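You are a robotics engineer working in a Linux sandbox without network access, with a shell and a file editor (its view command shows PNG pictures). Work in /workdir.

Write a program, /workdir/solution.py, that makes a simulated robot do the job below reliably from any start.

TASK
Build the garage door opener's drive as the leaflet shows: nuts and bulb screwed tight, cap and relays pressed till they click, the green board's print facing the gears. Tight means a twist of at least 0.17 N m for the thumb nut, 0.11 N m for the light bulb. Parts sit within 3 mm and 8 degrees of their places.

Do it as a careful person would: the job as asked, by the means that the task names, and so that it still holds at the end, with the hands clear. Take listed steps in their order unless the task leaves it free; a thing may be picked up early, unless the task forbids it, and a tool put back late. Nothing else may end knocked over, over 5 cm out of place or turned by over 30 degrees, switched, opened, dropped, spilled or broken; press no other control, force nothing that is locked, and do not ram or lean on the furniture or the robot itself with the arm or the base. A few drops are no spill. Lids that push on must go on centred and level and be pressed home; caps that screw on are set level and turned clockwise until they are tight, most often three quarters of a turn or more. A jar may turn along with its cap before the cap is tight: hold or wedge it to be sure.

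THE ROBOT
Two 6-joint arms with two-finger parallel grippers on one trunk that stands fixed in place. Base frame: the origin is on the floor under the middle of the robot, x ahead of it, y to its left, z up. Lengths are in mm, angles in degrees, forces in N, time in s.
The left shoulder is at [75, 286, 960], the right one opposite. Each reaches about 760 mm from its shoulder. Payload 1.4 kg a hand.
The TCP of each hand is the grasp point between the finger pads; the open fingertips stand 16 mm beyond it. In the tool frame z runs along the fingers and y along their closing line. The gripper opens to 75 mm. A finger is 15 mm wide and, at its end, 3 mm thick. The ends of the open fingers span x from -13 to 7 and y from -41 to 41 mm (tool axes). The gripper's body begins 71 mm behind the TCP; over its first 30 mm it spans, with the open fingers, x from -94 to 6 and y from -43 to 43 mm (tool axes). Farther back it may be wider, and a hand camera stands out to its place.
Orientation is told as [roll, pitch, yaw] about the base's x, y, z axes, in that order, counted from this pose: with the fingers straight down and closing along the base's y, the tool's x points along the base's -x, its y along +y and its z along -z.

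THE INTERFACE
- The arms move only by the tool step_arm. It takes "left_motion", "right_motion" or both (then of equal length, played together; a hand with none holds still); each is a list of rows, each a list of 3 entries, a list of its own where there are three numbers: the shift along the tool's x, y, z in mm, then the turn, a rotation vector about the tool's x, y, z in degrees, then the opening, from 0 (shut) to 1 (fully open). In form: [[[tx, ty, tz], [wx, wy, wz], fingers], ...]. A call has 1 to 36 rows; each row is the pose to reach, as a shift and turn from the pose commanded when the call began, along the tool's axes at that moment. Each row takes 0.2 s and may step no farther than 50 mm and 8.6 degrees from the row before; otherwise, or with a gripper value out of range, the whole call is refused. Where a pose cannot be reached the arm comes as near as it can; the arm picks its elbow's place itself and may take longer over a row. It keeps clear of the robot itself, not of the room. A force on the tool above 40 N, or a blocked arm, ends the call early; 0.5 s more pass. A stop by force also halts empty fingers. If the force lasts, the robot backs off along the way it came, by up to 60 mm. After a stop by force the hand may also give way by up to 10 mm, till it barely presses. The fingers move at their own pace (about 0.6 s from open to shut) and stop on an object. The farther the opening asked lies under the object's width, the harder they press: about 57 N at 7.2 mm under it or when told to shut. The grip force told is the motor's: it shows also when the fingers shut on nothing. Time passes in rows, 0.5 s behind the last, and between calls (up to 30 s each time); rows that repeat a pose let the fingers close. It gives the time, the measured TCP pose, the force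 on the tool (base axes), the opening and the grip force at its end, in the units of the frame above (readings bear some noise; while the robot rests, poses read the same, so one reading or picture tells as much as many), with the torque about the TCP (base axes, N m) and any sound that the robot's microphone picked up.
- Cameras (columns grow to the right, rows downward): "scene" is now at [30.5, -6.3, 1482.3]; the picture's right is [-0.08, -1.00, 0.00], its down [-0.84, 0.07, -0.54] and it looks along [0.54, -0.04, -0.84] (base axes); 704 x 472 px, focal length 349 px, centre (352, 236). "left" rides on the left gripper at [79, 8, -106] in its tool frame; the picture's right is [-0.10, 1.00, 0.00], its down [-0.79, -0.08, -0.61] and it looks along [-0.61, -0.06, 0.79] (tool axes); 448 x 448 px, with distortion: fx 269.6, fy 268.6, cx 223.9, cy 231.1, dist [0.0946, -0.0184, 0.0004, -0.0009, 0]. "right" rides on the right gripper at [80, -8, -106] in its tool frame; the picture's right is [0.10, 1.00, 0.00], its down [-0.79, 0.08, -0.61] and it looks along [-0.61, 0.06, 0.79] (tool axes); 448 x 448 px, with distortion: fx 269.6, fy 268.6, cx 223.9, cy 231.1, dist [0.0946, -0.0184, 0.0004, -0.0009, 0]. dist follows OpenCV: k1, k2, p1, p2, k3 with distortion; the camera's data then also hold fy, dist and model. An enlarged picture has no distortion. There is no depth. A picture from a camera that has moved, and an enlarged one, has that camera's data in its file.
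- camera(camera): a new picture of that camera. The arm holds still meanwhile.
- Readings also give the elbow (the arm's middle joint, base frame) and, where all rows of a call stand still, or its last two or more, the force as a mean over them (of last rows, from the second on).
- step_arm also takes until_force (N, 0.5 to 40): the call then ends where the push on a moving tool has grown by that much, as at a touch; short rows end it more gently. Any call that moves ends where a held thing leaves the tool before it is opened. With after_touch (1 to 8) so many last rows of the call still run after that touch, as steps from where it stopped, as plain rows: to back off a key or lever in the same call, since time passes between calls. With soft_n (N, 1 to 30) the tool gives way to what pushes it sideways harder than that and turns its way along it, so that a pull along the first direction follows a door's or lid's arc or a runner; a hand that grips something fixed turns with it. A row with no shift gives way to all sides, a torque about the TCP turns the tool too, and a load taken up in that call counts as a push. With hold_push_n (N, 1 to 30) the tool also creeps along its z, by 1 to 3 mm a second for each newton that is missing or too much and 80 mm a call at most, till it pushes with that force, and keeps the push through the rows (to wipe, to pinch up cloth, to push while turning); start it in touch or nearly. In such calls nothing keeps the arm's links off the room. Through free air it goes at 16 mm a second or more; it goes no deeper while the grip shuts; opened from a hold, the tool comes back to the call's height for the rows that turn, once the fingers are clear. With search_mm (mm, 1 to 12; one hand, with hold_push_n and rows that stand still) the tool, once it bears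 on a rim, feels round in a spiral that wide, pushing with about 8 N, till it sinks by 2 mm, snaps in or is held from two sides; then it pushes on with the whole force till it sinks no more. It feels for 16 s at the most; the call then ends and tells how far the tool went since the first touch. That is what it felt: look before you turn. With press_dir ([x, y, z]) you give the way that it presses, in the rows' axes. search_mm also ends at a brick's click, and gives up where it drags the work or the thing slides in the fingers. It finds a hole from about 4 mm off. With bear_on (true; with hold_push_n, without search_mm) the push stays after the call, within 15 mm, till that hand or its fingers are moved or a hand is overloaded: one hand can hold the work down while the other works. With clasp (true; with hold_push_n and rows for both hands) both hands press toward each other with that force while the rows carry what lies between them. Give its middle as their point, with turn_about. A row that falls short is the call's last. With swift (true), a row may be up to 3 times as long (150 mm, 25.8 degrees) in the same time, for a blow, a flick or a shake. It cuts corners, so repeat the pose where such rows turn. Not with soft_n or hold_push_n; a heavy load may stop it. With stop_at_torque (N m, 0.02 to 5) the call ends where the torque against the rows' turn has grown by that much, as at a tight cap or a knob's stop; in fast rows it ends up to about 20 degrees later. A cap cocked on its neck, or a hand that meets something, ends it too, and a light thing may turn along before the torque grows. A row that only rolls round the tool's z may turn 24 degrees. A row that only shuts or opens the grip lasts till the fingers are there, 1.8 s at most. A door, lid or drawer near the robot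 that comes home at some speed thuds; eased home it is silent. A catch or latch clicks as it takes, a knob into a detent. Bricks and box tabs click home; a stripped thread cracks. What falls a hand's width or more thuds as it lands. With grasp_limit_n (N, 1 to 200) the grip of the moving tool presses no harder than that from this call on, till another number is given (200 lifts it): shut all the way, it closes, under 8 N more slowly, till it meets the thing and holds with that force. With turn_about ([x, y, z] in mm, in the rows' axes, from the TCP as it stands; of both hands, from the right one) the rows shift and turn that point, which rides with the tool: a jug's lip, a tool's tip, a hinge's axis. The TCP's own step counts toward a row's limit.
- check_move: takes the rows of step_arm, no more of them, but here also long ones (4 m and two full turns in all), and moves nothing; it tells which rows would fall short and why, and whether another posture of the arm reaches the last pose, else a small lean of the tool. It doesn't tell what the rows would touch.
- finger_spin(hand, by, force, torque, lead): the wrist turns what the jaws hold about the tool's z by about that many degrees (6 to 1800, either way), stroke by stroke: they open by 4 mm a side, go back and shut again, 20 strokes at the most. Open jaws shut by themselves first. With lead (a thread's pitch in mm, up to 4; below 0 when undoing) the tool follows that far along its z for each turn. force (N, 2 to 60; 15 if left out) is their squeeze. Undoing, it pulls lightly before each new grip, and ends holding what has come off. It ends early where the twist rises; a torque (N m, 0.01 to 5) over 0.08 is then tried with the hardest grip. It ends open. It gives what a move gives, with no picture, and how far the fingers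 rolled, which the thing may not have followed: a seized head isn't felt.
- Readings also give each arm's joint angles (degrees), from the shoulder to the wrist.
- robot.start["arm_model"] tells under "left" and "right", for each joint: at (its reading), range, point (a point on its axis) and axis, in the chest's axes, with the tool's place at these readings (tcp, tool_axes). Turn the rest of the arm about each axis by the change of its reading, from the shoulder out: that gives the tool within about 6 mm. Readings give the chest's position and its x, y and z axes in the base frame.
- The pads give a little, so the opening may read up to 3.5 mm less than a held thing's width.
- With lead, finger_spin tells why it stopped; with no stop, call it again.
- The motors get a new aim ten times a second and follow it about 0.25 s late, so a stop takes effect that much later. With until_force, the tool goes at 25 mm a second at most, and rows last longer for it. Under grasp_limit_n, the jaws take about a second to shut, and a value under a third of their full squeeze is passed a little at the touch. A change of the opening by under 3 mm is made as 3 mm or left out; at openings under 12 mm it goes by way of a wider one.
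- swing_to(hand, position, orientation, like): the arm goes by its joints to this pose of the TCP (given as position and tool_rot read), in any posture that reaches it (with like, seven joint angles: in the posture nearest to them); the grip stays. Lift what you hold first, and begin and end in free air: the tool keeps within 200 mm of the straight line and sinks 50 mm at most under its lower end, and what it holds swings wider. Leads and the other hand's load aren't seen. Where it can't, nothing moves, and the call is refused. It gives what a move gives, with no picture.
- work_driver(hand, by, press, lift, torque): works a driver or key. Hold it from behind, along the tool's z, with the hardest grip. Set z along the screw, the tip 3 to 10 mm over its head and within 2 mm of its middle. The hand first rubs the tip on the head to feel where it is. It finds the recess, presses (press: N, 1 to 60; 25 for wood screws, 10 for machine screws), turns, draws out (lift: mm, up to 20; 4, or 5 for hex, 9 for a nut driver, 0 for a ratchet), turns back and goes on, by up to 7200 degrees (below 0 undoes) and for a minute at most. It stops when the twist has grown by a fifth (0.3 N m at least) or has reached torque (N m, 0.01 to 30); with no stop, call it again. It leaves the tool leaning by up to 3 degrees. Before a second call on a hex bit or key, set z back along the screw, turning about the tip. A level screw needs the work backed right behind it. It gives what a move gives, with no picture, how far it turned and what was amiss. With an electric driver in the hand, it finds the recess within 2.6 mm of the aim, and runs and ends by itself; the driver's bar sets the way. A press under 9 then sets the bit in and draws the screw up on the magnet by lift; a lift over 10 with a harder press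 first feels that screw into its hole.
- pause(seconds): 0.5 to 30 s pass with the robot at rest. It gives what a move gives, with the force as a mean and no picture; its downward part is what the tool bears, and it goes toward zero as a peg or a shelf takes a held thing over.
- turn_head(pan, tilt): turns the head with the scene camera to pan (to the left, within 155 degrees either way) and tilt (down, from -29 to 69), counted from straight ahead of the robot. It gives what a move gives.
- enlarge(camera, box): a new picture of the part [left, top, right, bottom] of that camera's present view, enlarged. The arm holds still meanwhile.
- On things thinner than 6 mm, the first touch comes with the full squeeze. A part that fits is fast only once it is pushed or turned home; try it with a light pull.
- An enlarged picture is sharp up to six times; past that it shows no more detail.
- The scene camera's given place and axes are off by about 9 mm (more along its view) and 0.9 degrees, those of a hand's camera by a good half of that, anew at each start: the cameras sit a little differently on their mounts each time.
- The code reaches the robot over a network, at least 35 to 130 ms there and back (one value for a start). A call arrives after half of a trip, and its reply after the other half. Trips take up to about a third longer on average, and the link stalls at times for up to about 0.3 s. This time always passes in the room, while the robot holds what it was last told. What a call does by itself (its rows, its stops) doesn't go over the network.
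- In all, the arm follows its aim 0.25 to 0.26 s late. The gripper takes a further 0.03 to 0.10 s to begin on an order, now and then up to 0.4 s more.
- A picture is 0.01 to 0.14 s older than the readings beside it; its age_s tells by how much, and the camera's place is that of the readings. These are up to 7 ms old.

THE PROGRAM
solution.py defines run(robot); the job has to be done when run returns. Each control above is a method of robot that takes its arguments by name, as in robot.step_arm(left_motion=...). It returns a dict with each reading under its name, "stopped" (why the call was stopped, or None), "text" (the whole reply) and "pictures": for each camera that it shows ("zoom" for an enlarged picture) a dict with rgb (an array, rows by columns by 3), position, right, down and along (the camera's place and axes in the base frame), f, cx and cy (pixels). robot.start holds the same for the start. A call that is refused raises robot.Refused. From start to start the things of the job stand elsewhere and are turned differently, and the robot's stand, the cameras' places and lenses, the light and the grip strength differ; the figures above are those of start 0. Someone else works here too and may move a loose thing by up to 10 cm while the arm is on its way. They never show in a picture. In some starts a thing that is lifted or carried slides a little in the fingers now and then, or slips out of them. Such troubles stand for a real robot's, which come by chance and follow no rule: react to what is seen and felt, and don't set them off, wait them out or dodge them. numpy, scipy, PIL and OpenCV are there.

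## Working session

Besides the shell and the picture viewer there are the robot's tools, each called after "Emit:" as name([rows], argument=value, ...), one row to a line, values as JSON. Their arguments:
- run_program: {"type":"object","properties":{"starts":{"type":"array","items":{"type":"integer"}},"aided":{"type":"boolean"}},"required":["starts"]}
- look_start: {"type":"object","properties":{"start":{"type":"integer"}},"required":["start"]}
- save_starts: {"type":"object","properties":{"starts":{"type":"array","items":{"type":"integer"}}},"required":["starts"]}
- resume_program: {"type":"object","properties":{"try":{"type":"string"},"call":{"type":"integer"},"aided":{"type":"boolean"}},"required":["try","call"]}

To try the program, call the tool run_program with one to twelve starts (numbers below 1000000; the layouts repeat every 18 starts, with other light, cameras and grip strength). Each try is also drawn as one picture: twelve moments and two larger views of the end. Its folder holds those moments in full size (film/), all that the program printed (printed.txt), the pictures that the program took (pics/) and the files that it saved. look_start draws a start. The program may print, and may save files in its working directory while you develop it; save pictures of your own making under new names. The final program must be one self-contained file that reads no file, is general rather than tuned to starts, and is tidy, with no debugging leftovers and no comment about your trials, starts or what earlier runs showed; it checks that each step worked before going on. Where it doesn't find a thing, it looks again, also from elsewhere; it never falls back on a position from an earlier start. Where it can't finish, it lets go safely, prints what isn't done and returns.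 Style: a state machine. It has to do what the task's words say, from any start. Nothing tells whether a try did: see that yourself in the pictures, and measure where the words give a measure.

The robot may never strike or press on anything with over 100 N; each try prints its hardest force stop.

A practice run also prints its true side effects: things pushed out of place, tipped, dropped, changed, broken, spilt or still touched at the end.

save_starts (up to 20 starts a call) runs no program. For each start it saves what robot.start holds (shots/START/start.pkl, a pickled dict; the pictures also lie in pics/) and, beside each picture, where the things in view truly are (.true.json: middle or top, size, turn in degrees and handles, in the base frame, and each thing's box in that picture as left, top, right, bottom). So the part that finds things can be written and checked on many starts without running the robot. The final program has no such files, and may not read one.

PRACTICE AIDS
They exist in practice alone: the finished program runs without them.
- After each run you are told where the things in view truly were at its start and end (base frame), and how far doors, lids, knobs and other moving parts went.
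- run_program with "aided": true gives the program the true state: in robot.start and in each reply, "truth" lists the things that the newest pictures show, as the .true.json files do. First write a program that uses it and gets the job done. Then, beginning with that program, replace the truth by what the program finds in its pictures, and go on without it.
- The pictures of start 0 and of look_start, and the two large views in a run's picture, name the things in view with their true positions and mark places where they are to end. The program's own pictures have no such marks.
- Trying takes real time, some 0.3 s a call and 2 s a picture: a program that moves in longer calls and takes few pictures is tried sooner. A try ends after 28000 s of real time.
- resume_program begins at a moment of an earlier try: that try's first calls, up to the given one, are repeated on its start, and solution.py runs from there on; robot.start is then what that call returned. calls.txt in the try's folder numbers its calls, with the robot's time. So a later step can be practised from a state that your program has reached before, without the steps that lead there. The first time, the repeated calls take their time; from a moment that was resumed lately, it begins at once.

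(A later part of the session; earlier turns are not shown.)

```bash
cd /workdir/src; cat a_geometry.py b_shape.py
```

```text
# ---------------------------------------------------------------------------------------------
# Geometry: poses are 4 x 4 matrices, lengths are in mm and angles in degrees
# ---------------------------------------------------------------------------------------------
EX, EY, EZ = np.eye(3)
DEG = np.pi / 180
FINGERS_DOWN = np.diag([-1.0, 1.0, -1.0])


def norm(v):
    return np.linalg.norm(v, axis=-1)


def unit(v):
    v = np.asarray(v, float)
    return v / np.maximum(norm(v), 1e-9)[..., None]


def cross(a, b):
    a, b = np.asarray(a, float), np.asarray(b, float)
    return a[..., [1, 2, 0]] * b[..., [2, 0, 1]] - a[..., [2, 0, 1]] * b[..., [1, 2, 0]]


def rot(vector):
    """The rotation matrix of a rotation vector."""
    return cv2.Rodrigues(np.asarray(vector, float) * DEG)[0]


def rotvec(R):
    """The rotation vectors of rotation matrices."""
    skew = (R[..., [2, 0, 1], [1, 2, 0]] - R[..., [1, 2, 0], [2, 0, 1]]) / 2
    cosine = (R[..., 0, 0] + R[..., 1, 1] + R[..., 2, 2] - 1) / 2
    return unit(skew) * np.arctan2(norm(skew), cosine)[..., None] / DEG


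def turns(axis, degrees):
    """Rotation matrices about the x, y or z axis (0, 1, 2), for any array of angles."""
    degrees = np.asarray(degrees, float)
    R = np.zeros(degrees.shape + (3, 3))
    a, b = (axis + 1) % 3, (axis + 2) % 3
    R[..., axis, axis] = 1
    R[..., a, a] = R[..., b, b] = np.cos(degrees * DEG)
    R[..., b, a] = np.sin(degrees * DEG)
    R[..., a, b] = -R[..., b, a]
    return R


def pose(R=np.eye(3), at=(0, 0, 0)):
    T = np.zeros(np.broadcast_shapes(R.shape[:-2], np.shape(at)[:-1]) + (4, 4))
    T[..., :3, :3], T[..., :3, 3], T[..., 3, 3] = R, at, 1
    return T


def inv(T):
    back = np.swapaxes(T[..., :3, :3], -1, -2)
    return pose(back, -(back @ T[..., :3, 3:])[..., 0])


def apply(T, points):
    """Points moved by one pose, or by each of an array of poses."""
    offset = T[:3, 3] if T.ndim == 2 else T[..., None, :3, 3]
    return np.asarray(points, float) @ np.swapaxes(T[..., :3, :3], -1, -2) + offset


def shifted(T, by):
    return pose(T[..., :3, :3], T[..., :3, 3] + by)


def turned(T, vector, about):
    """T turned about a point; the vector and the point are in T's parent frame."""
    R = rot(vector)
    return pose(R, about - R @ about) @ T


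def nudged(T, step):
    """T shifted by step[:3] and turned about its own origin by step[3:], in its parent's axes."""
    return pose(rot(step[3:]) @ T[:3, :3], T[:3, 3] + step[:3])


def difference(A, B):
    """The step that nudges B to A."""
    return np.concatenate([A[..., :3, 3] - B[..., :3, 3], rotvec(A @ inv(B))], -1)


def angle(a, b):
    return np.arccos(np.clip(unit(a) @ unit(b), -1, 1)) / DEG


def arc(a, b):
    """The shortest rotation vector that takes direction a to direction b."""
    axis = cross(a, b)
    if norm(axis) < 1e-6:
        axis = cross(a, EX if abs(unit(a)[0]) < 0.9 else EY)
    return unit(axis) * angle(a, b)


def heading(v):
    return np.arctan2(v[..., 1], v[..., 0]) / DEG


def level(bearing):
    """The horizontal unit vector of a heading."""
    return np.array([np.cos(bearing * DEG), np.sin(bearing * DEG), 0.0])


def wrap(degrees, period=360):
    return (degrees + period / 2) % period - period / 2


def aim(bearing, lean, roll=0.0):
    """Tool axes: fingers down with the camera behind, leant toward the bearing, then sideways."""
    return turns(2, bearing) @ turns(1, -np.asarray(lean)) @ turns(0, roll) @ FINGERS_DOWN


def from_rpy(rpy):
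    return aim(rpy[2], -rpy[1], rpy[0])


def to_rpy(R):
    R = R @ FINGERS_DOWN
    return [heading(R[2, [2, 1]]), -np.arcsin(R[2, 0]) / DEG, heading(R[:, 0])]


def spread(shift, turn):
    """The information matrix of a pose known to so many mm and degrees."""
    return np.diag(1 / np.r_[np.broadcast_to(shift, 3), np.broadcast_to(turn, 3)] ** 2)


def recentred(information, arm):
    """An information matrix for nudges about a point that lies at arm from the present one."""
    lever = np.eye(6)
    lever[:3, 3:] = cross(arm, np.eye(3)).T * DEG
    return lever.T @ information @ lever


def in_axes(information, R):
    """An information matrix given along the axes R, restated in their parent's axes."""
    both = np.kron(np.eye(2), R[:3, :3])
    return both @ information @ both.T
# ---------------------------------------------------------------------------------------------
# Shapes: the edges that a camera can see of a thing, and the solids that hide or block others
# ---------------------------------------------------------------------------------------------
class Shape:
    def __init__(self, spacing=1.2):
        self.spacing = spacing
        self.edges = np.zeros((0, 7))     # point, tangent, weight
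        self.flanks = np.zeros((0, 10))   # point on axis, axis, radius, slope, side, weight
        self.tubes = np.zeros((0, 10))    # foot, axis, length, outer and inner radius, radius with teeth
        self.boxes = np.zeros((0, 6))     # lowest and highest corner

    def path(self, points, weight=1.0, closed=False):
        points = np.array(points, float)
        for a, b in zip(points, np.roll(points, -1, 0) if closed else points[1:]):
            n = max(1, round(np.linalg.norm(b - a) / self.spacing))
            along = a + np.outer((np.arange(n) + 0.5) / n, b - a)
            self.edges = np.r_[self.edges, np.c_[along, np.tile(np.r_[unit(b - a), weight], (n, 1))]]
        return self

    def ring(self, centre, radius, axis=EZ, weight=1.0):
        n = max(14, round(2 * np.pi * radius / self.spacing))
        u = unit(cross(axis, EY))
        phi = np.arange(n)[:, None] * 2 * np.pi / n
        out = np.cos(phi) * u + np.sin(phi) * cross(axis, u)
        self.edges = np.r_[self.edges, np.c_[centre + radius * out, cross(axis, out), np.full(n, weight)]]
        return self

    def lathe(self, profile, at=(0, 0, 0), axis=EZ, bore=0.0):
        """A turned body. The profile lists (radius, height, weight of the edge there), upward."""
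        at = np.array(at, float)
        for r, h, weight in profile:
            self.ring(at + h * axis, r, axis, weight)
        for (r0, h0, _), (r1, h1, _) in zip(profile, profile[1:]):
            if h1 <= h0:
                continue
            n = max(1, round((h1 - h0) / self.spacing))
            for t in (np.arange(n) + 0.5) / n:
                row = np.r_[at + (h0 + t * (h1 - h0)) * axis, axis, r0 + t * (r1 - r0), (r1 - r0) / (h1 - h0)]
                self.flanks = np.r_[self.flanks, [np.r_[row, 1, 1], np.r_[row, -1, 1]]]
            self.tube(at + h0 * axis, h1 - h0, min(r0, r1), bore, axis, max(r0, r1))
        return self

    def tube(self, foot, length, outer, inner=0.0, axis=EZ, widest=0.0):
        self.tubes = np.r_[self.tubes, [np.r_[foot, axis, length, outer, inner, max(outer, widest)]]]
        return self

    def teeth(self, count, root, tip, low, high, bore, pointed=False):
        tooth = ((root, -0.5), (tip, 0)) if pointed else ((root, -0.37), (tip, -0.13), (tip, 0.13), (root, 0.37))
        corners = np.array([r * level(360 * (k + d) / count) for k in range(count) for r, d in tooth])
        fine, self.spacing = self.spacing, 1.0 if pointed else min(3.0, 60 / count)
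        for z in (low, high):
            self.path(corners + z * EZ, 0.5, closed=True)
        self.spacing = 4.5
        for corner in corners[norm(corners) > (root + tip) / 2]:
            self.path([corner + low * EZ, corner + high * EZ], 0.5)
        self.spacing = fine
        return self.tube(low * EZ, high - low, root, bore, widest=tip)

    def box(self, low, high, weight=1.0):
        self.boxes = np.r_[self.boxes, [np.r_[low, high]]]
        if weight:
            corners = [(low[0], low[1]), (high[0], low[1]), (high[0], high[1]), (low[0], high[1])]
            for z in (low[2], high[2]):
                self.path([(*c, z) for c in corners], weight, closed=True)
            for c in corners:
                self.path([(*c, low[2]), (*c, high[2])], weight)
        return self

    def outline(self, eye):
        """Points, tangents and weights of all edges for an eye at this place, hidden or not."""
        centre, axis, (radius, slope, side, weight) = self.flanks[:, :3], self.flanks[:, 3:6], self.flanks[:, 6:].T
        up = np.sum((eye - centre) * axis, 1)
        out = eye - centre - up[:, None] * axis
        cosine = (radius + slope * up) / np.maximum(np.linalg.norm(out, axis=1), 1e-6)
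        out = unit(out)
        out = cosine[:, None] * out + (side * np.sqrt(np.maximum(1 - cosine ** 2, 0)))[:, None] * cross(axis, out)
        flank = np.c_[centre + radius[:, None] * out, unit(axis + slope[:, None] * out), weight * (abs(cosine) < 1)]
        return np.r_[self.edges, flank]

    def hulls(self):
        """For each solid, points whose convex hull it is."""
        phi = np.arange(14)[:, None] * 2 * np.pi / 14
        for row in self.tubes:
            u = unit(cross(row[3:6], EY))
            rim = row[:3] + (row[7] + row[9]) / 2 * (np.cos(phi) * u + np.sin(phi) * cross(row[3:6], u))
            yield np.r_[rim, rim + row[6] * row[3:6]]
        for row in self.boxes:
            yield np.array(list(itertools.product(*row.reshape(2, 3).T)))

    def hides(self, points, eye, grow=-0.12):
        """Which points the solids, grown by so much, hide from the eye."""
        ray = (points - eye).astype(np.float32)
        end = (1 - 0.3 / np.linalg.norm(ray, axis=1))[:, None]
        hidden = np.zeros(len(points), bool)
        with np.errstate(divide='ignore', invalid='ignore'):
            if len(self.boxes):
                near, far = 0, end
                for k in range(3):
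                    a = (self.boxes[:, k] - grow - eye[k]).astype(np.float32) / ray[:, k, None]
                    b = (self.boxes[:, k + 3] + grow - eye[k]).astype(np.float32) / ray[:, k, None]
                    near, far = np.maximum(near, np.minimum(a, b)), np.minimum(far, np.maximum(a, b))
                hidden |= (near < far).any(1)
            if len(self.tubes):
                axis, (length, outer, inner) = self.tubes[:, 3:6], self.tubes[:, 6:9].T
                start = eye - self.tubes[:, :3]
                height, climb = np.sum(start * axis, 1), ray @ axis.T
                start = start - height[:, None] * axis
                a, b = (-grow - height) / climb, (length + grow - height) / climb
                square = np.sum(ray ** 2, 1)[:, None] - climb ** 2
                middle = -(ray @ start.T) / square
                miss = np.sum(start ** 2, 1) - middle ** 2 * square
                half = np.sqrt(((outer + grow) ** 2 - miss) / square)
                near = np.maximum(np.maximum(np.minimum(a, b), middle - half), 0)
                far = np.minimum(np.minimum(np.maximum(a, b), middle + half), end)
                half = np.sqrt((np.where(inner > 0, inner - grow, 0) ** 2 - miss) / square)
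                hidden |= ((near < far) & ~((near > middle - half) & (far < middle + half))).any(1)
        return hidden

    def distance(self, points):
        """How far each point is from the nearest solid; bores count as filled."""
        best = np.full(len(points), 1e3)
        if len(self.boxes):
            out = np.maximum(self.boxes[:, :3] - points[:, None], points[:, None] - self.boxes[:, 3:])
            best = np.min(np.linalg.norm(np.maximum(out, 0), axis=2) + np.minimum(out.max(2), 0), 1)
        if len(self.tubes):
            axis, length, outer = self.tubes[:, 3:6], self.tubes[:, 6], self.tubes[:, 9]
            off = points[:, None] - self.tubes[:, :3]
            height = np.sum(off * axis, 2)
            side = np.sqrt(np.maximum(np.sum(off ** 2, 2) - height ** 2, 0)) - outer
            over = np.maximum(-height, height - length)
            gap = np.hypot(np.maximum(side, 0), np.maximum(over, 0)) + np.minimum(np.maximum(side, over), 0)
            best = np.minimum(best, gap.min(1))
        return best
```

```bash
cd /workdir/src; cat c_vision.py
```

```text
# ---------------------------------------------------------------------------------------------
# Vision: shapes are matched to the edges in pictures
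# ---------------------------------------------------------------------------------------------
CHANNELS = np.array([[0.33, 0.34, 0.33], [0.7, -0.7, 0], [0.3, 0.3, -0.6]], np.float32)


class View:
    """A picture without distortion, the camera's pose T, and what may stand in the way."""

    def __init__(self, picture, steady=True):
        self.rgb, self.steady = np.asarray(picture['rgb']), steady
        self.f, self.centre = picture['f'], np.array([picture['cx'], picture['cy']]) - 0.5
        along = unit(picture['along'])
        right = unit(cross(picture['down'], along))
        self.T = pose(np.c_[right, cross(along, right), along], picture['position'])
        self.soft = cv2.GaussianBlur(cv2.transform(self.rgb.astype(np.float32), CHANNELS), (0, 0), 0.7)
        self.free = np.ones(self.rgb.shape[:2], np.uint8)
        self.glare = cv2.erode(np.uint8(self.rgb.min(2) > 244), np.ones((5, 5), np.uint8))
        self.fields = {}

    def project(self, points):
        local = (points - self.T[:3, 3]) @ self.T[:3, :3]
        return local[..., :2] / np.maximum(local[..., 2:], 1) * self.f + self.centre

    def ray(self, uv):
        uv = (np.asarray(uv, float) - self.centre) / self.f
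        return unit(np.concatenate([uv, np.ones_like(uv[..., :1])], -1) @ self.T[:3, :3].T)

    def on_level(self, uv, z):
        ray = self.ray(uv)
        return self.T[:3, 3] + ray * ((z - self.T[2, 3]) / np.minimum(ray[..., 2:], -0.05))

    def shows(self, uv, border=3):
        inside = np.all((uv > border) & (uv < np.array(self.free.shape[::-1]) - 1 - border), 1)
        inside[inside] = self.free[uv[inside, 1].astype(int), uv[inside, 0].astype(int)] > 0
        return inside

    def scale(self, point):
        """Pixels for each millimetre at that point."""
        return self.f / max((point - self.T[:3, 3]) @ self.T[:3, 2], 20)

    def sample(self, image, points):
        """An image of this view's size, read where a grid of points shows."""
        uv = self.project(points).astype(np.float32)
        return cv2.remap(image, uv[..., 0], uv[..., 1], cv2.INTER_LINEAR)

    def pixels(self):
        return np.dstack(np.indices(self.free.shape)[::-1])

    def silhouette(self, shape, X, grow=0):
        mask = np.zeros_like(self.free)
        for points in shape.hulls():
            corners = np.rint(self.project(apply(X, points)).clip(-9999, 9999)).astype(np.int32)
            cv2.fillConvexPoly(mask, cv2.convexHull(corners), 1)
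        return cv2.dilate(mask, np.ones((2 * grow + 1, 2 * grow + 1), np.uint8))

    def tones(self):
        """Logarithms of red over green, of green over blue, and of the brightness."""
        r, g, b = np.moveaxis(np.log(cv2.GaussianBlur(self.rgb.astype(np.float32), (0, 0), 0.8) + 8), 2, 0)
        return np.dstack([r - g, g - b, (r + g + b) / 3])

    def colours(self, wood):
        """Masks of the parts' colours, judged against the hue of the bench's wood."""
        tones = self.tones()
        a, b, light = np.moveaxis(tones - np.r_[wood, np.percentile(tones[..., 2], 70)].astype(np.float32), 2, 0)
        yellow = (b - 1.8 * a > 0.33) & (a > -0.25) & (b > 0.05)
        red, green, blue = a - b > 0.55, (a < -0.3) & (b > -0.15), b < -0.55
        grey = (b < -0.14) & ~(red | green | blue)
        return dict(yellow=yellow, red=red, green=green, blue=blue, light=grey & (light > -0.65),
                    dark=grey & (light < -0.6), orange=(a + b > 0.3 - 0.25 * light) & (b > 0.12) & ~yellow)

    def edge_field(self, blur):
        """Edge directions as doubled angles, so that parallel edges add up and crossing ones cancel."""
        if blur not in self.fields:
            gx, gy = (cv2.Sobel(self.soft, cv2.CV_32F, *order, scale=1 / 8) for order in ((1, 0), (0, 1)))
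            xx, yy, xy = (gx * gx).sum(2), (gy * gy).sum(2), (gx * gy).sum(2)
            faint = (0.035 * (self.soft[..., 0] + 40)) ** 2
            field = np.dstack([xx - yy, 2 * xy]) * (self.free / (xx + yy + faint))[..., None]
            self.fields[blur] = cv2.GaussianBlur(field, (0, 0), blur) * np.float32(np.sqrt(1 + blur ** 2 / 1.5))
        return self.fields[blur]

    def edges_across(self, uv, normal, reach):
        """The offsets and strengths of the four best edges along each normal."""
        steps = np.arange(-reach - 2, reach + 3, dtype=np.float32)
        strip = 0
        for side in (-1.3, 0, 1.3):
            x = uv[:, :1] + steps * normal[:, :1] + side * normal[:, 1:]
            y = uv[:, 1:] + steps * normal[:, 1:] - side * normal[:, :1]
            strip = strip + cv2.remap(self.soft, x.astype(np.float32), y.astype(np.float32), cv2.INTER_LINEAR,
                                      borderMode=cv2.BORDER_REPLICATE) / 3
        slope = np.sqrt(np.sum((strip[:, 2:] - strip[:, :-2]) ** 2, 2)) / 2
        before, here, after = slope[:, :-2], slope[:, 1:-1], slope[:, 2:]
        offset = steps[2:-2] + 0.5 * (after - before) / np.maximum(2 * here - before - after, 1e-6)
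        faint = 0.03 * (strip[:, 2:-2, 0] + 40)
        strength = np.where((here > before) & (here >= after), here ** 2 / (here ** 2 + faint ** 2), 0)
        best = np.argsort(-strength * (1 + here / 500), 1)[:, :4]
        return np.clip(np.take_along_axis(offset, best, 1), -99, 99), np.take_along_axis(strength, best, 1)


def seen_edges(shape, X, view, others=(), most=900):
    """Which samples of the shape's outline the view shows, with their pixels, normals and weights."""
    eye = apply(inv(X), view.T[:3, 3])
    rows = shape.outline(eye)
    points = apply(X, rows[:, :3])
    uv = view.project(points)
    keep = np.flatnonzero(view.shows(uv) & (rows[:, 6] > 0) & ((points - view.T[:3, 3]) @ view.T[:3, 2] > 20))
    if len(keep) > 2 * most:
        keep = keep[(np.arange(2 * most) * 0.6180339 % 1 * len(keep)).astype(int)]
    keep = keep[~shape.hides(rows[keep, :3], eye)]
    for other, T in others:
        back = inv(T)
        keep = keep[~other.hides(apply(back, points[keep]), apply(back, view.T[:3, 3]), 0.3)]
    tangent = unit(view.project(points[keep] + 0.1 * rows[keep, 3:6] @ X[:3, :3].T) - uv[keep])
    return keep, uv[keep], tangent[:, ::-1] * (1, -1), rows[keep, 6]


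def best_shift(view, uv, normal, weight, reach, blur=2.0):
    """The shift in pixels that lays these edge samples best on the picture's edges, and its score."""
    if len(uv) < 10:
        return np.zeros(2), 0.0
    low = np.floor(uv.min(0)).astype(int)
    at = np.rint(uv).astype(int) - low
    stencil = np.zeros((at[:, 1].max() + 1, at[:, 0].max() + 1, 2), np.float32)
    np.add.at(stencil, (at[:, 1], at[:, 0]), weight[:, None] * np.c_[
        normal[:, 0] ** 2 - normal[:, 1] ** 2, 2 * normal[:, 0] * normal[:, 1]])
    field = cv2.copyMakeBorder(view.edge_field(blur), *[reach] * 4, cv2.BORDER_CONSTANT)
    field = field[low[1]:low[1] + stencil.shape[0] + 2 * reach, low[0]:low[0] + stencil.shape[1] + 2 * reach]
    scores = cv2.matchTemplate(field, stencil, cv2.TM_CCORR) / weight.sum()
    _, score, _, where = cv2.minMaxLoc(scores)
    return np.array(where, float) - reach, score


class Match:
    """A fitted pose X, the share of the outline that was found, and the fit's information matrix."""

    def __init__(self, X, score=0.0, count=0, information=np.zeros((6, 6))):
        self.X, self.score, self.count, self.information = X, score, count, information

    @property
    def evidence(self):
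        """Of two poses of one shape in one view, the likelier explains more edges."""
        return (self.score - 0.25) * self.count ** 0.5


def pick_edges(offsets, strengths, moved, width):
    """Each sample's miss to its likeliest edge, and how far that edge is to be trusted."""
    miss = offsets - moved[:, None]
    likely = strengths * np.exp(-0.5 * (miss / width) ** 2)
    best = np.argmax(likely, 1)[:, None]
    return np.take_along_axis(miss, best, 1)[:, 0], np.take_along_axis(likely, best, 1)[:, 0]


def fit(shape, X, views, prior, stiffness, reaches=(10, 5, 3), others=()):
    """Refines the pose X of a shape in one or more views, held toward a prior pose."""
    match = Match(X)
    for reach in reaches:
        slopes, offsets, strengths, weights = [], [], [], []
        for view in views:
            keep, uv, normal, weight = seen_edges(shape, X, view, others)
            if len(keep) < 6:
                continue
            points = apply(X, shape.outline(apply(inv(X), view.T[:3, 3]))[keep, :3])
            local = (points - view.T[:3, 3]) @ view.T[:3, :3]
            pull = np.c_[normal, -np.sum(normal * local[:, :2], 1) / local[:, 2]] * (view.f / local[:, 2:])
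            pull = pull @ view.T[:3, :3].T
            slopes.append(np.c_[pull, cross(points - X[:3, 3], pull) * DEG])
            found = view.edges_across(uv, normal, reach)
            dazzled = view.glare[uv[:, 1].astype(int), uv[:, 0].astype(int)]
            offsets.append(found[0]), strengths.append(found[1]), weights.append(weight * (1 - 0.85 * dazzled))
        if not slopes:
            return match
        J, offsets, strengths, weights = map(np.concatenate, (slopes, offsets, strengths, weights))
        share = min(1.0, 60 * len(slopes) / weights.sum())
        step, back = np.zeros(6), difference(prior, X)
        for width in np.array([0.6, 0.5, 0.4, 0.3, 0.25, 0.25]) * reach:
            miss, trust = pick_edges(offsets, strengths, J @ step, width)
            w = trust * weights * share / (0.6 * width) ** 2
            information = J.T @ (J * w[:, None])
            step += np.linalg.solve(information + stiffness, J.T @ (w * miss) + stiffness @ (back - step))
        X = nudged(X, step)
        trust = pick_edges(offsets, strengths, J @ step, 1.2)[1]
        match = Match(X, trust @ weights / weights.sum(), weights.sum(), information)
    return match


def roughly(shape, poses, view, reach, others=(), turning=False):
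    """Scores and poses, the best first, after moving each by up to reach pixels onto the picture's edges.
    They slide along the bench in the scene camera, and else shift or turn across the line of sight."""
    tried = []
    for X in poses:
        _, uv, normal, weight = seen_edges(shape, X, view, others, 900 if len(poses) < 6 else 250)
        shift, score = best_shift(view, uv, normal, weight, int(reach))
        if score > 0:
            ends = uv.mean(0) + [0 * shift, shift]
            if view.steady:
                X = shifted(X, np.subtract(*view.on_level(ends[::-1], X[2, 3])))
            elif turning:
                X = turned(X, arc(*view.ray(ends)), view.T[:3, 3])
            else:
                X = shifted(X, view.T[:3, :2] @ shift / view.scale(X[:3, 3]))
            tried.append((score, X))
    return sorted(tried, key=lambda entry: -entry[0])


def search(shape, poses, view, stiffness, reach, others=(), best=3, turning=False, reaches=(10, 7, 5, 3)):
    """Fits, the best first, of a shape that lies in about one of these poses."""
    matches = [fit(shape, X, [view], X, stiffness, reaches, others)
               for _, X in roughly(shape, poses, view, reach, others, turning)[:best]]
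    return sorted(matches, key=lambda match: -match.score) or [Match(poses[0])]


def polished(shape, match, view, stiffness, shifts, others=()):
    """The best of the fits that start from a match and from these shifts of it."""
    starts = [shifted(match.X, shift) for shift in shifts]
    return max([match] + [fit(shape, X, [view], X, stiffness, (5, 4, 3), others) for X in starts], key=lambda m: m.score)


def peaks(mask, size, count):
    """The pixels around which most of a mask lies, for things of about this size."""
    density = cv2.GaussianBlur(mask.astype(np.float32), (0, 0), size / 3)
    found = []
    for _ in range(count):
        _, most, _, where = cv2.minMaxLoc(density)
        if most < 0.12:
            break
        found.append((most, np.array(where, float)))
        cv2.circle(density, where, int(size), 0, -1)
    return found


def line_contrast(view, middle, along, across):
    """How sharply a thin line or step shows within a millimetre of this stretch."""
    image, best = np.log(view.rgb.astype(np.float32) + 8), 0.0
    a, b = (grid[..., None] for grid in np.meshgrid(np.arange(-2, 2.01, 0.1), np.linspace(-1, 1, 100)))
    for skew in np.linspace(-0.06, 0.06, 5) * norm(along):
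        red, green, _ = view.sample(image, middle + b * along + (a + skew * b) * across).mean(0).T
        profile = np.c_[(red + green) / 2, 2 * (red - green)]
        best = max(best, norm(profile[7:-7] - (profile[4:-10] + profile[10:-4]) / 2).max())
    return best
```

```bash
cd /workdir/src; cat d_things.py
```

```text
# ---------------------------------------------------------------------------------------------
# The kit. Parts have their origin in the middle of their underside; the chassis has it on the
# bench, with x toward the motor and y toward the board
# ---------------------------------------------------------------------------------------------
FLOOR = 6.8
BOSS, STUB, CUP, SOCKET = (-45.0, -4.9), (-45.1, -51.8), (26.1, -52.1), (-99.1, 60.5)
STUDS, RELAY_SOCKETS = [(-89.2, -4.8), (-1.0, -4.9)], [(72.15, -52.3), (106.15, -52.3)]
GUIDES = [(-54.2, 72.3), (4.3, 72.3)]
TRAY_TOP = 12.0


def chassis_shape():
    shape = Shape(2.5).box((-125, -85, 0), (125, 85, FLOOR), 0)
    for side in (-1, 1):
        shape.path([(-122, 85 * side, FLOOR), (122, 85 * side, FLOOR)], 0.5)
        shape.box((124 * side - 1, -85, 0), (124 * side + 1, 85, 13.6), 0)
        shape.path([(125 * side, -85, 13.6), (125 * side, 85, 13.6)], 0.4)
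    shape.path([(-113.4, -75, 7), (-63.2, -75, 7), (-63.2, -48.9, 7), (-113.4, -48.9, 7)], 0.7, closed=True)
    motor = [(31.9, 30.7, 0.6), (31.9, 44.2, 0), (36, 44.2, 0.6), (36, 96.6, 0.6), (31.9, 96.6, 0), (31.9, 110.1, 0.6)]
    shape.lathe(motor, (0, 34.9, 46.3), EX).box((44.7, 10.4, FLOOR), (96, 54.2, 20), 0.4)
    shape.spacing = 1.5
    shape.lathe([(4.4, -24, 0), (4.4, 30.7, 0)], (0, 34.9, 46.3), EX).tube((-64, 34.9, 46.3), 38, 9.5, 0, EX)
    shape.box((-75.9, 27.9, FLOOR), (-69.3, 41, 54.6), 0.7)
    for at, outer, inner, top in ((BOSS, 14.86, 9.96, 24.2), (CUP, 20.8, 18, 25.8), (SOCKET, 17, 13.4, 35.15)):
        shape.lathe([(outer, FLOOR, 1), (outer, top, 1)], (*at, 0), bore=inner).ring((*at, top), inner)
    for at in STUDS:
        shape.lathe([(3.9, FLOOR, 1), (3.9, 95.8, 0), (2.9, 97, 1)], (*at, 0))
    shape.lathe([(6.9, FLOOR, 1), (6.9, 39.5, 1), (3.85, 39.5, 0), (3.85, 62.7, 0), (2.8, 63.9, 1)], (*STUB, 0))
    for x, y in RELAY_SOCKETS:
        shape.box((x - 13.66, y - 16.6, FLOOR), (x + 13.66, y + 16.6, 14.2), 0.7)
        for side in (-1, 1):
            shape.box((x + 12.08 * side - 1.58, y - 13.5, 12), (x + 12.08 * side + 1.58, y + 13.5, 21.6), 0)
            shape.box((x - 10.5, y + 15.05 * side - 1.55, 12), (x + 10.5, y + 15.05 * side + 1.55, 21.6), 0)
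            shape.path([(x + 13.66 * side, y - 13.5, 21.6), (x + 13.66 * side, y + 13.5, 21.6)])
            shape.path([(x - 10.5, y + 16.6 * side, 21.6), (x + 10.5, y + 16.6 * side, 21.6)])
    for x, y in GUIDES:
        shape.box((x - 4.1, y - 4.1, FLOOR), (x + 4.1, y + 4.1, 32.6), 0.6)
    return shape


def tray_shape(side, slab=True, holders=True):
    """A tray's slab with the blocks that parts rest on, its holders, or both."""
    shape = Shape(4)
    if slab:
        shape.box((-110, -120, 0), (110, 120, TRAY_TOP), 0.6)
        for x in (-62, -18) if side == 'left' else ():
            shape.box((x - 5, -18, TRAY_TOP), (x + 5, 18, 21), 0)
    shape.spacing = 2
    if holders and side == 'left':
        shape.lathe([(13, TRAY_TOP, 0.5), (13, 29, 0.5)], (-72, 84, 0), bore=6.5)
        for x in (0.5, 72.5):
            shape.lathe([(4.6, TRAY_TOP, 0), (4.6, 21.3, 1)], (x, -84.5, 0))
    elif holders:
        shape.lathe([(20.7, TRAY_TOP, 0.5), (20.7, 27.8, 1)], (78.4, 84.6, 0), bore=14)
        for x, y in itertools.product((-27.2, 27.2), (79.9, 88.6)):
            shape.box((x - 4.6, y - 2.4, TRAY_TOP), (x + 4.6, y + 2.4, 36), 0.3)
    return shape


CHASSIS = chassis_shape()
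LEAFLET = Shape(6).box((-214, 0, 0), (214, 3, 303), 0).path(
    [(-214, 0, 0), (214, 0, 0), (214, 0, 303), (-214, 0, 303)], closed=True)
LEAFLET_LEAN = turns(0, -31)
GRIP_POINT = np.array([-0.5, 0.0, 9.0])


def tilts(*rings):
    """Orientations with the axis tilted: each ring gives a tilt and in how many directions."""
    return [rot(level(360 * k / count) * tilt) for tilt, count in rings for k in range(count)]


def yawed(step, span, *faces):
    return [turns(2, yaw) @ face for yaw in np.arange(0, span, step) for face in faces or [np.eye(3)]]


EITHER_END = tilts((0, 1), (180, 1))
LEANING = tilts((24, 8), (44, 12), (70, 12), (110, 12), (150, 10))


class Kind:
    """A kind of part. It may rest on a flat surface or lean on something. A grip is its azimuth, the width
    there, its point or height on the axis, and a cost. The part fits its place after any turn by spin, and its
    edges repeat after a turn by pitch."""
    face = EZ

    def __init__(self, name, colour, count, shape, grips, rests=EITHER_END, leans=LEANING, spin=15, pitch=0,
                 reversible=False, squeeze=200):
        self.name, self.colour, self.count, self.shape, self.grips = name, colour, count, shape, grips
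        self.rests, self.leans, self.pitch, self.reversible, self.squeeze = rests, leans, pitch, reversible, squeeze
        self.round = spin < 90
        self.spins = self.spin(np.arange(0, 360, spin))
        skin = np.concatenate(list(shape.hulls()))
        self.height, self.width = skin[:, 2].max(), 2 * norm(skin[:, :2]).max()
        self.middle = EZ * self.height / 2
        self.flip = pose(turns(0, 180), 2 * self.middle)
        self.skin = shape.edges[::max(1, len(shape.edges) // 120), :3]

    @staticmethod
    def spin(degrees):
        return pose(turns(2, degrees))

    def at(self, R, middle):
        """The pose with this orientation and this middle."""
        return pose(R, middle - R @ self.middle)

    def oriented(self, view, X):
        """A fitted pose, turned over where the outline alone leaves that open."""
        return X @ self.flip if self.reversible and X[2, 2] < 0 else X

    def sightings(self, poses, view, stiffness, reach, others):
        """Like search, also trying the teeth at other turns."""
        reaches = (10, 7, 5, 3) if view.steady else (16, 11, 7, 5, 3)
        matches = search(self.shape, poses, view, stiffness, reach, others, best=4, reaches=reaches)
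        if self.pitch:
            poses = [match.X @ self.spin(self.pitch * k / 4) for match in matches[:2] for k in range(4)]
            matches += search(self.shape, poses, view, stiffness, 4, others, reaches=reaches[-4:])
        return sorted(matches, key=lambda match: -match.evidence)


class Board(Kind):
    """The printed side is told by the pieces on it that are not green."""
    face = EY
    PIECES = np.array([[(x, -7.6, z) for x in (11, 14, 17) for z in (12, 15, 18)]])
    PLAIN = np.array([[(x, -0.8, z) for x in (-12, -4, 4) for z in (35.5, 37.5, 39.5)]])

    def oriented(self, view, X):
        eye = unit(apply(inv(X), view.T[:3, 3]) - self.middle)
        if abs(eye[1]) < 0.2:
            return X
        facing, redness = X @ self.spin(180 * (eye[1] > 0)), view.tones()[..., 0].copy()
        pieces, plain = (np.median(view.sample(redness, apply(facing, grid))) for grid in (self.PIECES, self.PLAIN))
        return facing @ self.spin(180 * (pieces - plain < 0.15))


class Relay(Kind):
    """The top is told by the rim of its label, which only a hand's camera shows."""
    LABEL = np.array([6.5, 9.0])

    def oriented(self, view, X):
        if view.steady:
            return X
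        facing = X if apply(inv(X), view.T[:3, 3])[2] > self.middle[2] else X @ self.flip
        top, axes = apply(facing, 2 * self.middle), facing[:3, :2].T
        rims = [line_contrast(view, top + side * self.LABEL[k] * axes[k], (self.LABEL[1 - k] - 2) * axes[1 - k], axes[k])
                for k in (0, 1) for side in (-1, 1)]
        debug('label', np.sort(rims) * 100)
        return facing if sorted(rims)[1] > 0.028 else facing @ self.flip


def turned_part(profile, bore=0.0, mouths=(), spacing=1.2):
    shape = Shape(spacing).lathe(profile, bore=bore)
    for radius, height in mouths:
        shape.ring(height * EZ, radius)
    return shape


def gear_shape(count, root, tip, rim, hub, height, bore):
    hub = turned_part([(hub, rim, 0.6), (hub, height, 1)], bore, [(bore + 0.1, 0), (bore + 0.1, height)])
    return hub.teeth(count, root, tip, 0, rim, bore)


def plate_shape():
    shape = Shape(1.5).box((-59, -16, 0), (59, 16, 5))
    for (x, radius), z in itertools.product(((-44.1, 4.7), (0, 10), (44.1, 4.7)), (0, 5)):
        shape.ring((x, 0, z), radius)
    return shape


def board_shape():
    shape = Shape(1.5).box((-30, -0.8, 0), (30, 0.8, 56))
    shape.box((7, -7.6, 7.5), (21, -0.8, 21.2), 0.8).box((-19, -3.5, 9), (3, -0.8, 19), 0.4)
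    shape.box((-19, -2.5, 24.7), (-9, -0.8, 31.6), 0.4).tube((12.8, -0.8, 28.6), 4, 3.6, 0, -EY)
    shape.path([(-14.4, -0.9, 49.4), (-14.4, -0.9, 42.5), (-9.4, -0.9, 42.5)])
    return shape.path([(6.3, -0.9, 49.4), (6.3, -0.9, 42.5)])


def bulb_shape():
    globe = [(22 * np.cos(a * DEG), 52 + 22 * np.sin(a * DEG), 0) for a in range(-30, 91, 15)]
    return turned_part([(9, 0, 0.7), (11.8, 3, 0), (11.8, 21.4, 0.7), (12.65, 22.4, 0), (15.55, 32, 0)] + globe, spacing=1.5)


BUSHING = Kind(
    'bushing', 'orange', 2,
    turned_part([(9, 0, 1), (9.5, 0.5, 0.5), (9.5, 12.5, 0.6), (13, 12.5, 1), (13, 16.6, 0.5), (12.5, 17.1, 1)], 6.5,
                [(7.15, 0), (7.35, 17.1)]),
    [(0, 26, 16, 0), (0, 26, 18.5, 1), (0, 19, 2, 1), (0, 19, -0.5, 2)], EITHER_END + tilts((74, 18)))
SHAFT = Kind(
    'shaft', 'light', 1,
    turned_part([(4.9, 0, 1.5), (6, 1.1, 0.5), (6, 20.4, 0.5), (9, 20.4, 1), (9, 30.4, 1), (6, 30.4, 1), (6, 102.5, 1),
                 (4.45, 104, 1.5)], spacing=1.5),
    [(0, 12, 80, 0), (0, 12, 94, 0.5), (0, 12, 48, 1)], tilts((0, 1), (92, 36)), tilts((6, 4), (82, 24)))
DRIVE_GEAR = Kind(
    'drive gear', 'light', 1, gear_shape(32, 26.1, 29, 14.1, 12.5, 28.1, 6.4),
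    [(0, 25, 26.5, 0), (0, 25, 28.5, 1), (0, 58, 3, 4)], leans=tilts((19, 12), (90, 12), (145, 12)), pitch=11.25)
LIMIT_GEAR = Kind(
    'limit gear', 'orange', 1, gear_shape(18, 14.1, 17, 10, 8.5, 21.8, 4.25),
    [(0, 17, 22.5, 0), (0, 34, 11, 3), (0, 34, 1, 4)], pitch=20)
SPROCKET = Kind(
    'sprocket', 'dark', 1, gear_shape(8, 14.1, 20, 4.1, 10.8, 16, 6.55), [(0, 21.6, 17, 0), (0, 40, -1, 6)], pitch=45)
SPACER = Kind(
    'spacer', 'dark', 2, turned_part([(8.15, 0, 1), (8.15, 70, 1)], 4.4, [(4.4, 0), (4.4, 70)], 1.5),
    [(0, 16.2, 60, 0), (0, 16.2, 45, 1), (0, 16.2, 20, 2)], tilts((0, 1), (90, 30)), tilts((78, 24)), reversible=True)
PLATE = Kind(
    'plate', 'blue', 1, plate_shape(), [(0, 32, 5, 0), (0, 32, 7, 1), (0, 32, (-42, 0, 5), 8), (0, 32, (42, 0, 5), 8)], yawed(7.5, 180), yawed(15, 360, turns(1, 7)),
    spin=180, reversible=True)
NUT = Kind(
    'thumb nut', 'light', 2,
    turned_part([(8, 0, 1), (8, 4, 0.6)], 4.3, [(5, 0), (4.6, 14)]).teeth(24, 11.5, 12.5, 4, 14, 4.3, pointed=True),
    [(0, 25, 12.5, 0), (0, 25, 16, 1.5), (0, 25, 3, 1.5)], EITHER_END + tilts((90, 18)), pitch=15)
CAP = Kind(
    'cap', 'red', 1, turned_part([(10, 0, 1), (10, 9, 0.5), (10, 11.5, 1), (8, 13.55, 1)], mouths=[(6.3, 0)]),
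    [(0, 20, 13, 0), (0, 20, 15.5, 1.5), (0, 20, 1, 0.5), (0, 20, -2, 2)], EITHER_END + tilts((90, 18)))
BOARD = Board(
    'board', 'green', 1, board_shape(), 
    [(azimuth, 60, height, cost) for azimuth in (90, 270) for height, cost in ((47, 0), (36, 1), (15, 3))]
    + [(azimuth, 1.6, (x, 0, 50), 2 + abs(x) / 10) for azimuth in (0, 180) for x in (-18, 0, 18)],
    yawed(12, 360), yawed(20, 360, turns(0, -90)), spin=360)
CAPACITOR = Kind(
    'capacitor', 'light', 1,
    turned_part([(17, 0, 1), (17, 57.7, 0.7), (15.7, 57.7, 0), (15.7, 59.1, 1)], spacing=1.5).tube((0, 0, 59.1), 9.9, 0.1, widest=8),
    [(0, 34, 48, 0), (0, 34, 32, 0.5), (0, 34, 16, 1)], tilts((0, 1), (90, 30)), tilts((20, 8), (74, 20), (106, 20)))
RELAY = Relay(
    'relay', 'yellow', 2, Shape().box((-9.75, -12.8, 0), (9.75, 12.8, 29.6)),
    [(azimuth, width, height, cost) for azimuth, width in ((0, 26), (90, 20))
     for height, cost in ((23, 0), (28, 1), (7, 0.5), (2, 1.5))],
    yawed(15, 180, turns(1, 90), turns(0, 90), np.eye(3)),
    yawed(20, 360, turns(1, 66), turns(0, 25) @ turns(1, 90)), spin=180)
BULB = Kind(
    'bulb', 'light', 1, bulb_shape(), [(0, 44, 52, 0), (0, 23.6, 11, 2)], tilts((0, 1), (79, 30)),
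    tilts((10, 5), (66, 16), (92, 16)), squeeze=25)
KINDS = [PLATE, BOARD, RELAY, CAP, LIMIT_GEAR, BUSHING, DRIVE_GEAR, BULB, CAPACITOR, SPACER, SPROCKET, SHAFT, NUT]


class Step:
    """A part and its seat in the chassis. The fit is close from entry mm over the seat on, and from clear mm
    up the part can move sideways. One that is pressed or screwed home first comes to rest at most so high."""

    def __init__(self, name, kind, at, height, entry, clear=0.0, rest=0.0, click=False, twist=0.0):
        self.name, self.kind, self.seat = name, kind, pose(at=(*at, height))
        self.entry, self.clear, self.rest, self.click, self.twist = entry, max(clear, entry), rest, click, twist


STEPS = [
    Step('lower bushing', BUSHING, BOSS, 12.0, 12.3),
    Step('shaft', SHAFT, BOSS, 8.8, 20.4),
    Step('limit gear', LIMIT_GEAR, STUB, 39.7, 24.2),
    Step('drive gear', DRIVE_GEAR, BOSS, 39.5, 73.3),
    Step('first spacer', SPACER, STUDS[0], FLOOR, 90.2),
    Step('second spacer', SPACER, STUDS[1], FLOOR, 90.2),
    Step('plate', PLATE, BOSS, 76.8, 20.2, clear=36.0),
    Step('upper bushing', BUSHING, BOSS, 69.3, 43.5),
    Step('first thumb nut', NUT, STUDS[0], 81.8, 15.2, rest=9.0, twist=0.17),
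    Step('second thumb nut', NUT, STUDS[1], 81.8, 15.2, rest=9.0, twist=0.17),
    Step('sprocket', SPROCKET, BOSS, 86.4, 26.4),
    Step('cap', CAP, BOSS, 102.5, 10.3, rest=5.0, click=True),
    Step('board', BOARD, np.mean(GUIDES, 0), FLOOR, 25.8),
    Step('capacitor', CAPACITOR, CUP, FLOOR, 19.0),
    Step('first relay', RELAY, RELAY_SOCKETS[0], 14.2, 7.4, rest=2.0, click=True),
    Step('second relay', RELAY, RELAY_SOCKETS[1], 14.2, 7.4, rest=2.0, click=True),
    Step('bulb', BULB, SOCKET, 15.0, 20.2, rest=12.0, twist=0.11),
]


# ---------------------------------------------------------------------------------------------
# The hand, in the tool's axes
# ---------------------------------------------------------------------------------------------
FULLY_OPEN = 75.0
FINGER = np.array([  # z, the back edge's x, and how far the inner and outer face lie beyond the pad
    (16, -4, 0.5, 2.5), (14.5, -6.3, 0.15, 2.75), (-13, -30.2, 1.1, 7.8), (-45, -56, 3, 21.3), (-65, -72, 3, 27.5)])
FINGER_FRONT = 6.5


def finger_section(z):
    return [np.interp(-z, -FINGER[:, 0], column) for column in FINGER[:, 1:].T]


def finger_outline():
    """Edges of the open fingers as the hand's camera sees them."""
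    shape = Shape(1.0)
    for side in (-1, 1):
        def corners(*points):
            return [(x, side * (FULLY_OPEN / 2 + y), z) for x, y, z in points]
        shape.path(corners(*[(FINGER_FRONT, outer, z) for z, _, _, outer in FINGER[1:]]))
        shape.path(corners((-6.3, 0.15, 14.5), (-36.75, 1.4, -20.5)))
        shape.path(corners((5, 0.75, 16), (-4, 0.55, 16)), 3)
        shape.path(corners((FINGER_FRONT, 0.3, 0), (FINGER_FRONT, 3.05, -45)), 0.3)
    return shape


def finger_solids(gap):
    """What hides things from the hand's camera."""
    shape = Shape().box((-100, -70, -100), (8, 70, -60), 0)
    levels = [16.5, 9, 0, -12, -26, -42, -60]
    for side, (far, near) in itertools.product((-1, 1), zip(levels, levels[1:])):
        back, _, outer = finger_section(near)
        low, high = sorted([side * (gap / 2 + 0.6), side * (gap / 2 + outer + 1)])
        shape.box((back - 0.5, low, near), (FINGER_FRONT + 0.5, high, far), 0)
    return shape


def hand_spheres(gap):
    """Spheres that cover fingers, gripper, camera and wrist: rows of x, y, z and radius."""
    rows = [(x, y, -88, 22) for x in (-76, -44, -12) for y in (-40, 0, 40)]
    rows += [(-44, 0, -130, 45), (-44, 0, -180, 45), (-44, 0, -240, 52), (84, 0, -112, 26), (45, 0, -125, 18)]
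    for side, z in itertools.product((-1, 1), (14.5, 10, 4.5, -2, -10, -20, -33, -48, -63)):
        back, inner, outer = finger_section(z)
        radius = max(1.5, (outer - inner) / 2)
        count = int(np.clip((FINGER_FRONT - back) / (2.2 * radius), 3, 5))
        for x in np.linspace(back + 0.8 * radius, FINGER_FRONT - 0.8 * radius, count):
            rows.append((x, side * (gap / 2 + inner + radius), z, radius))
    return np.array(rows)
```

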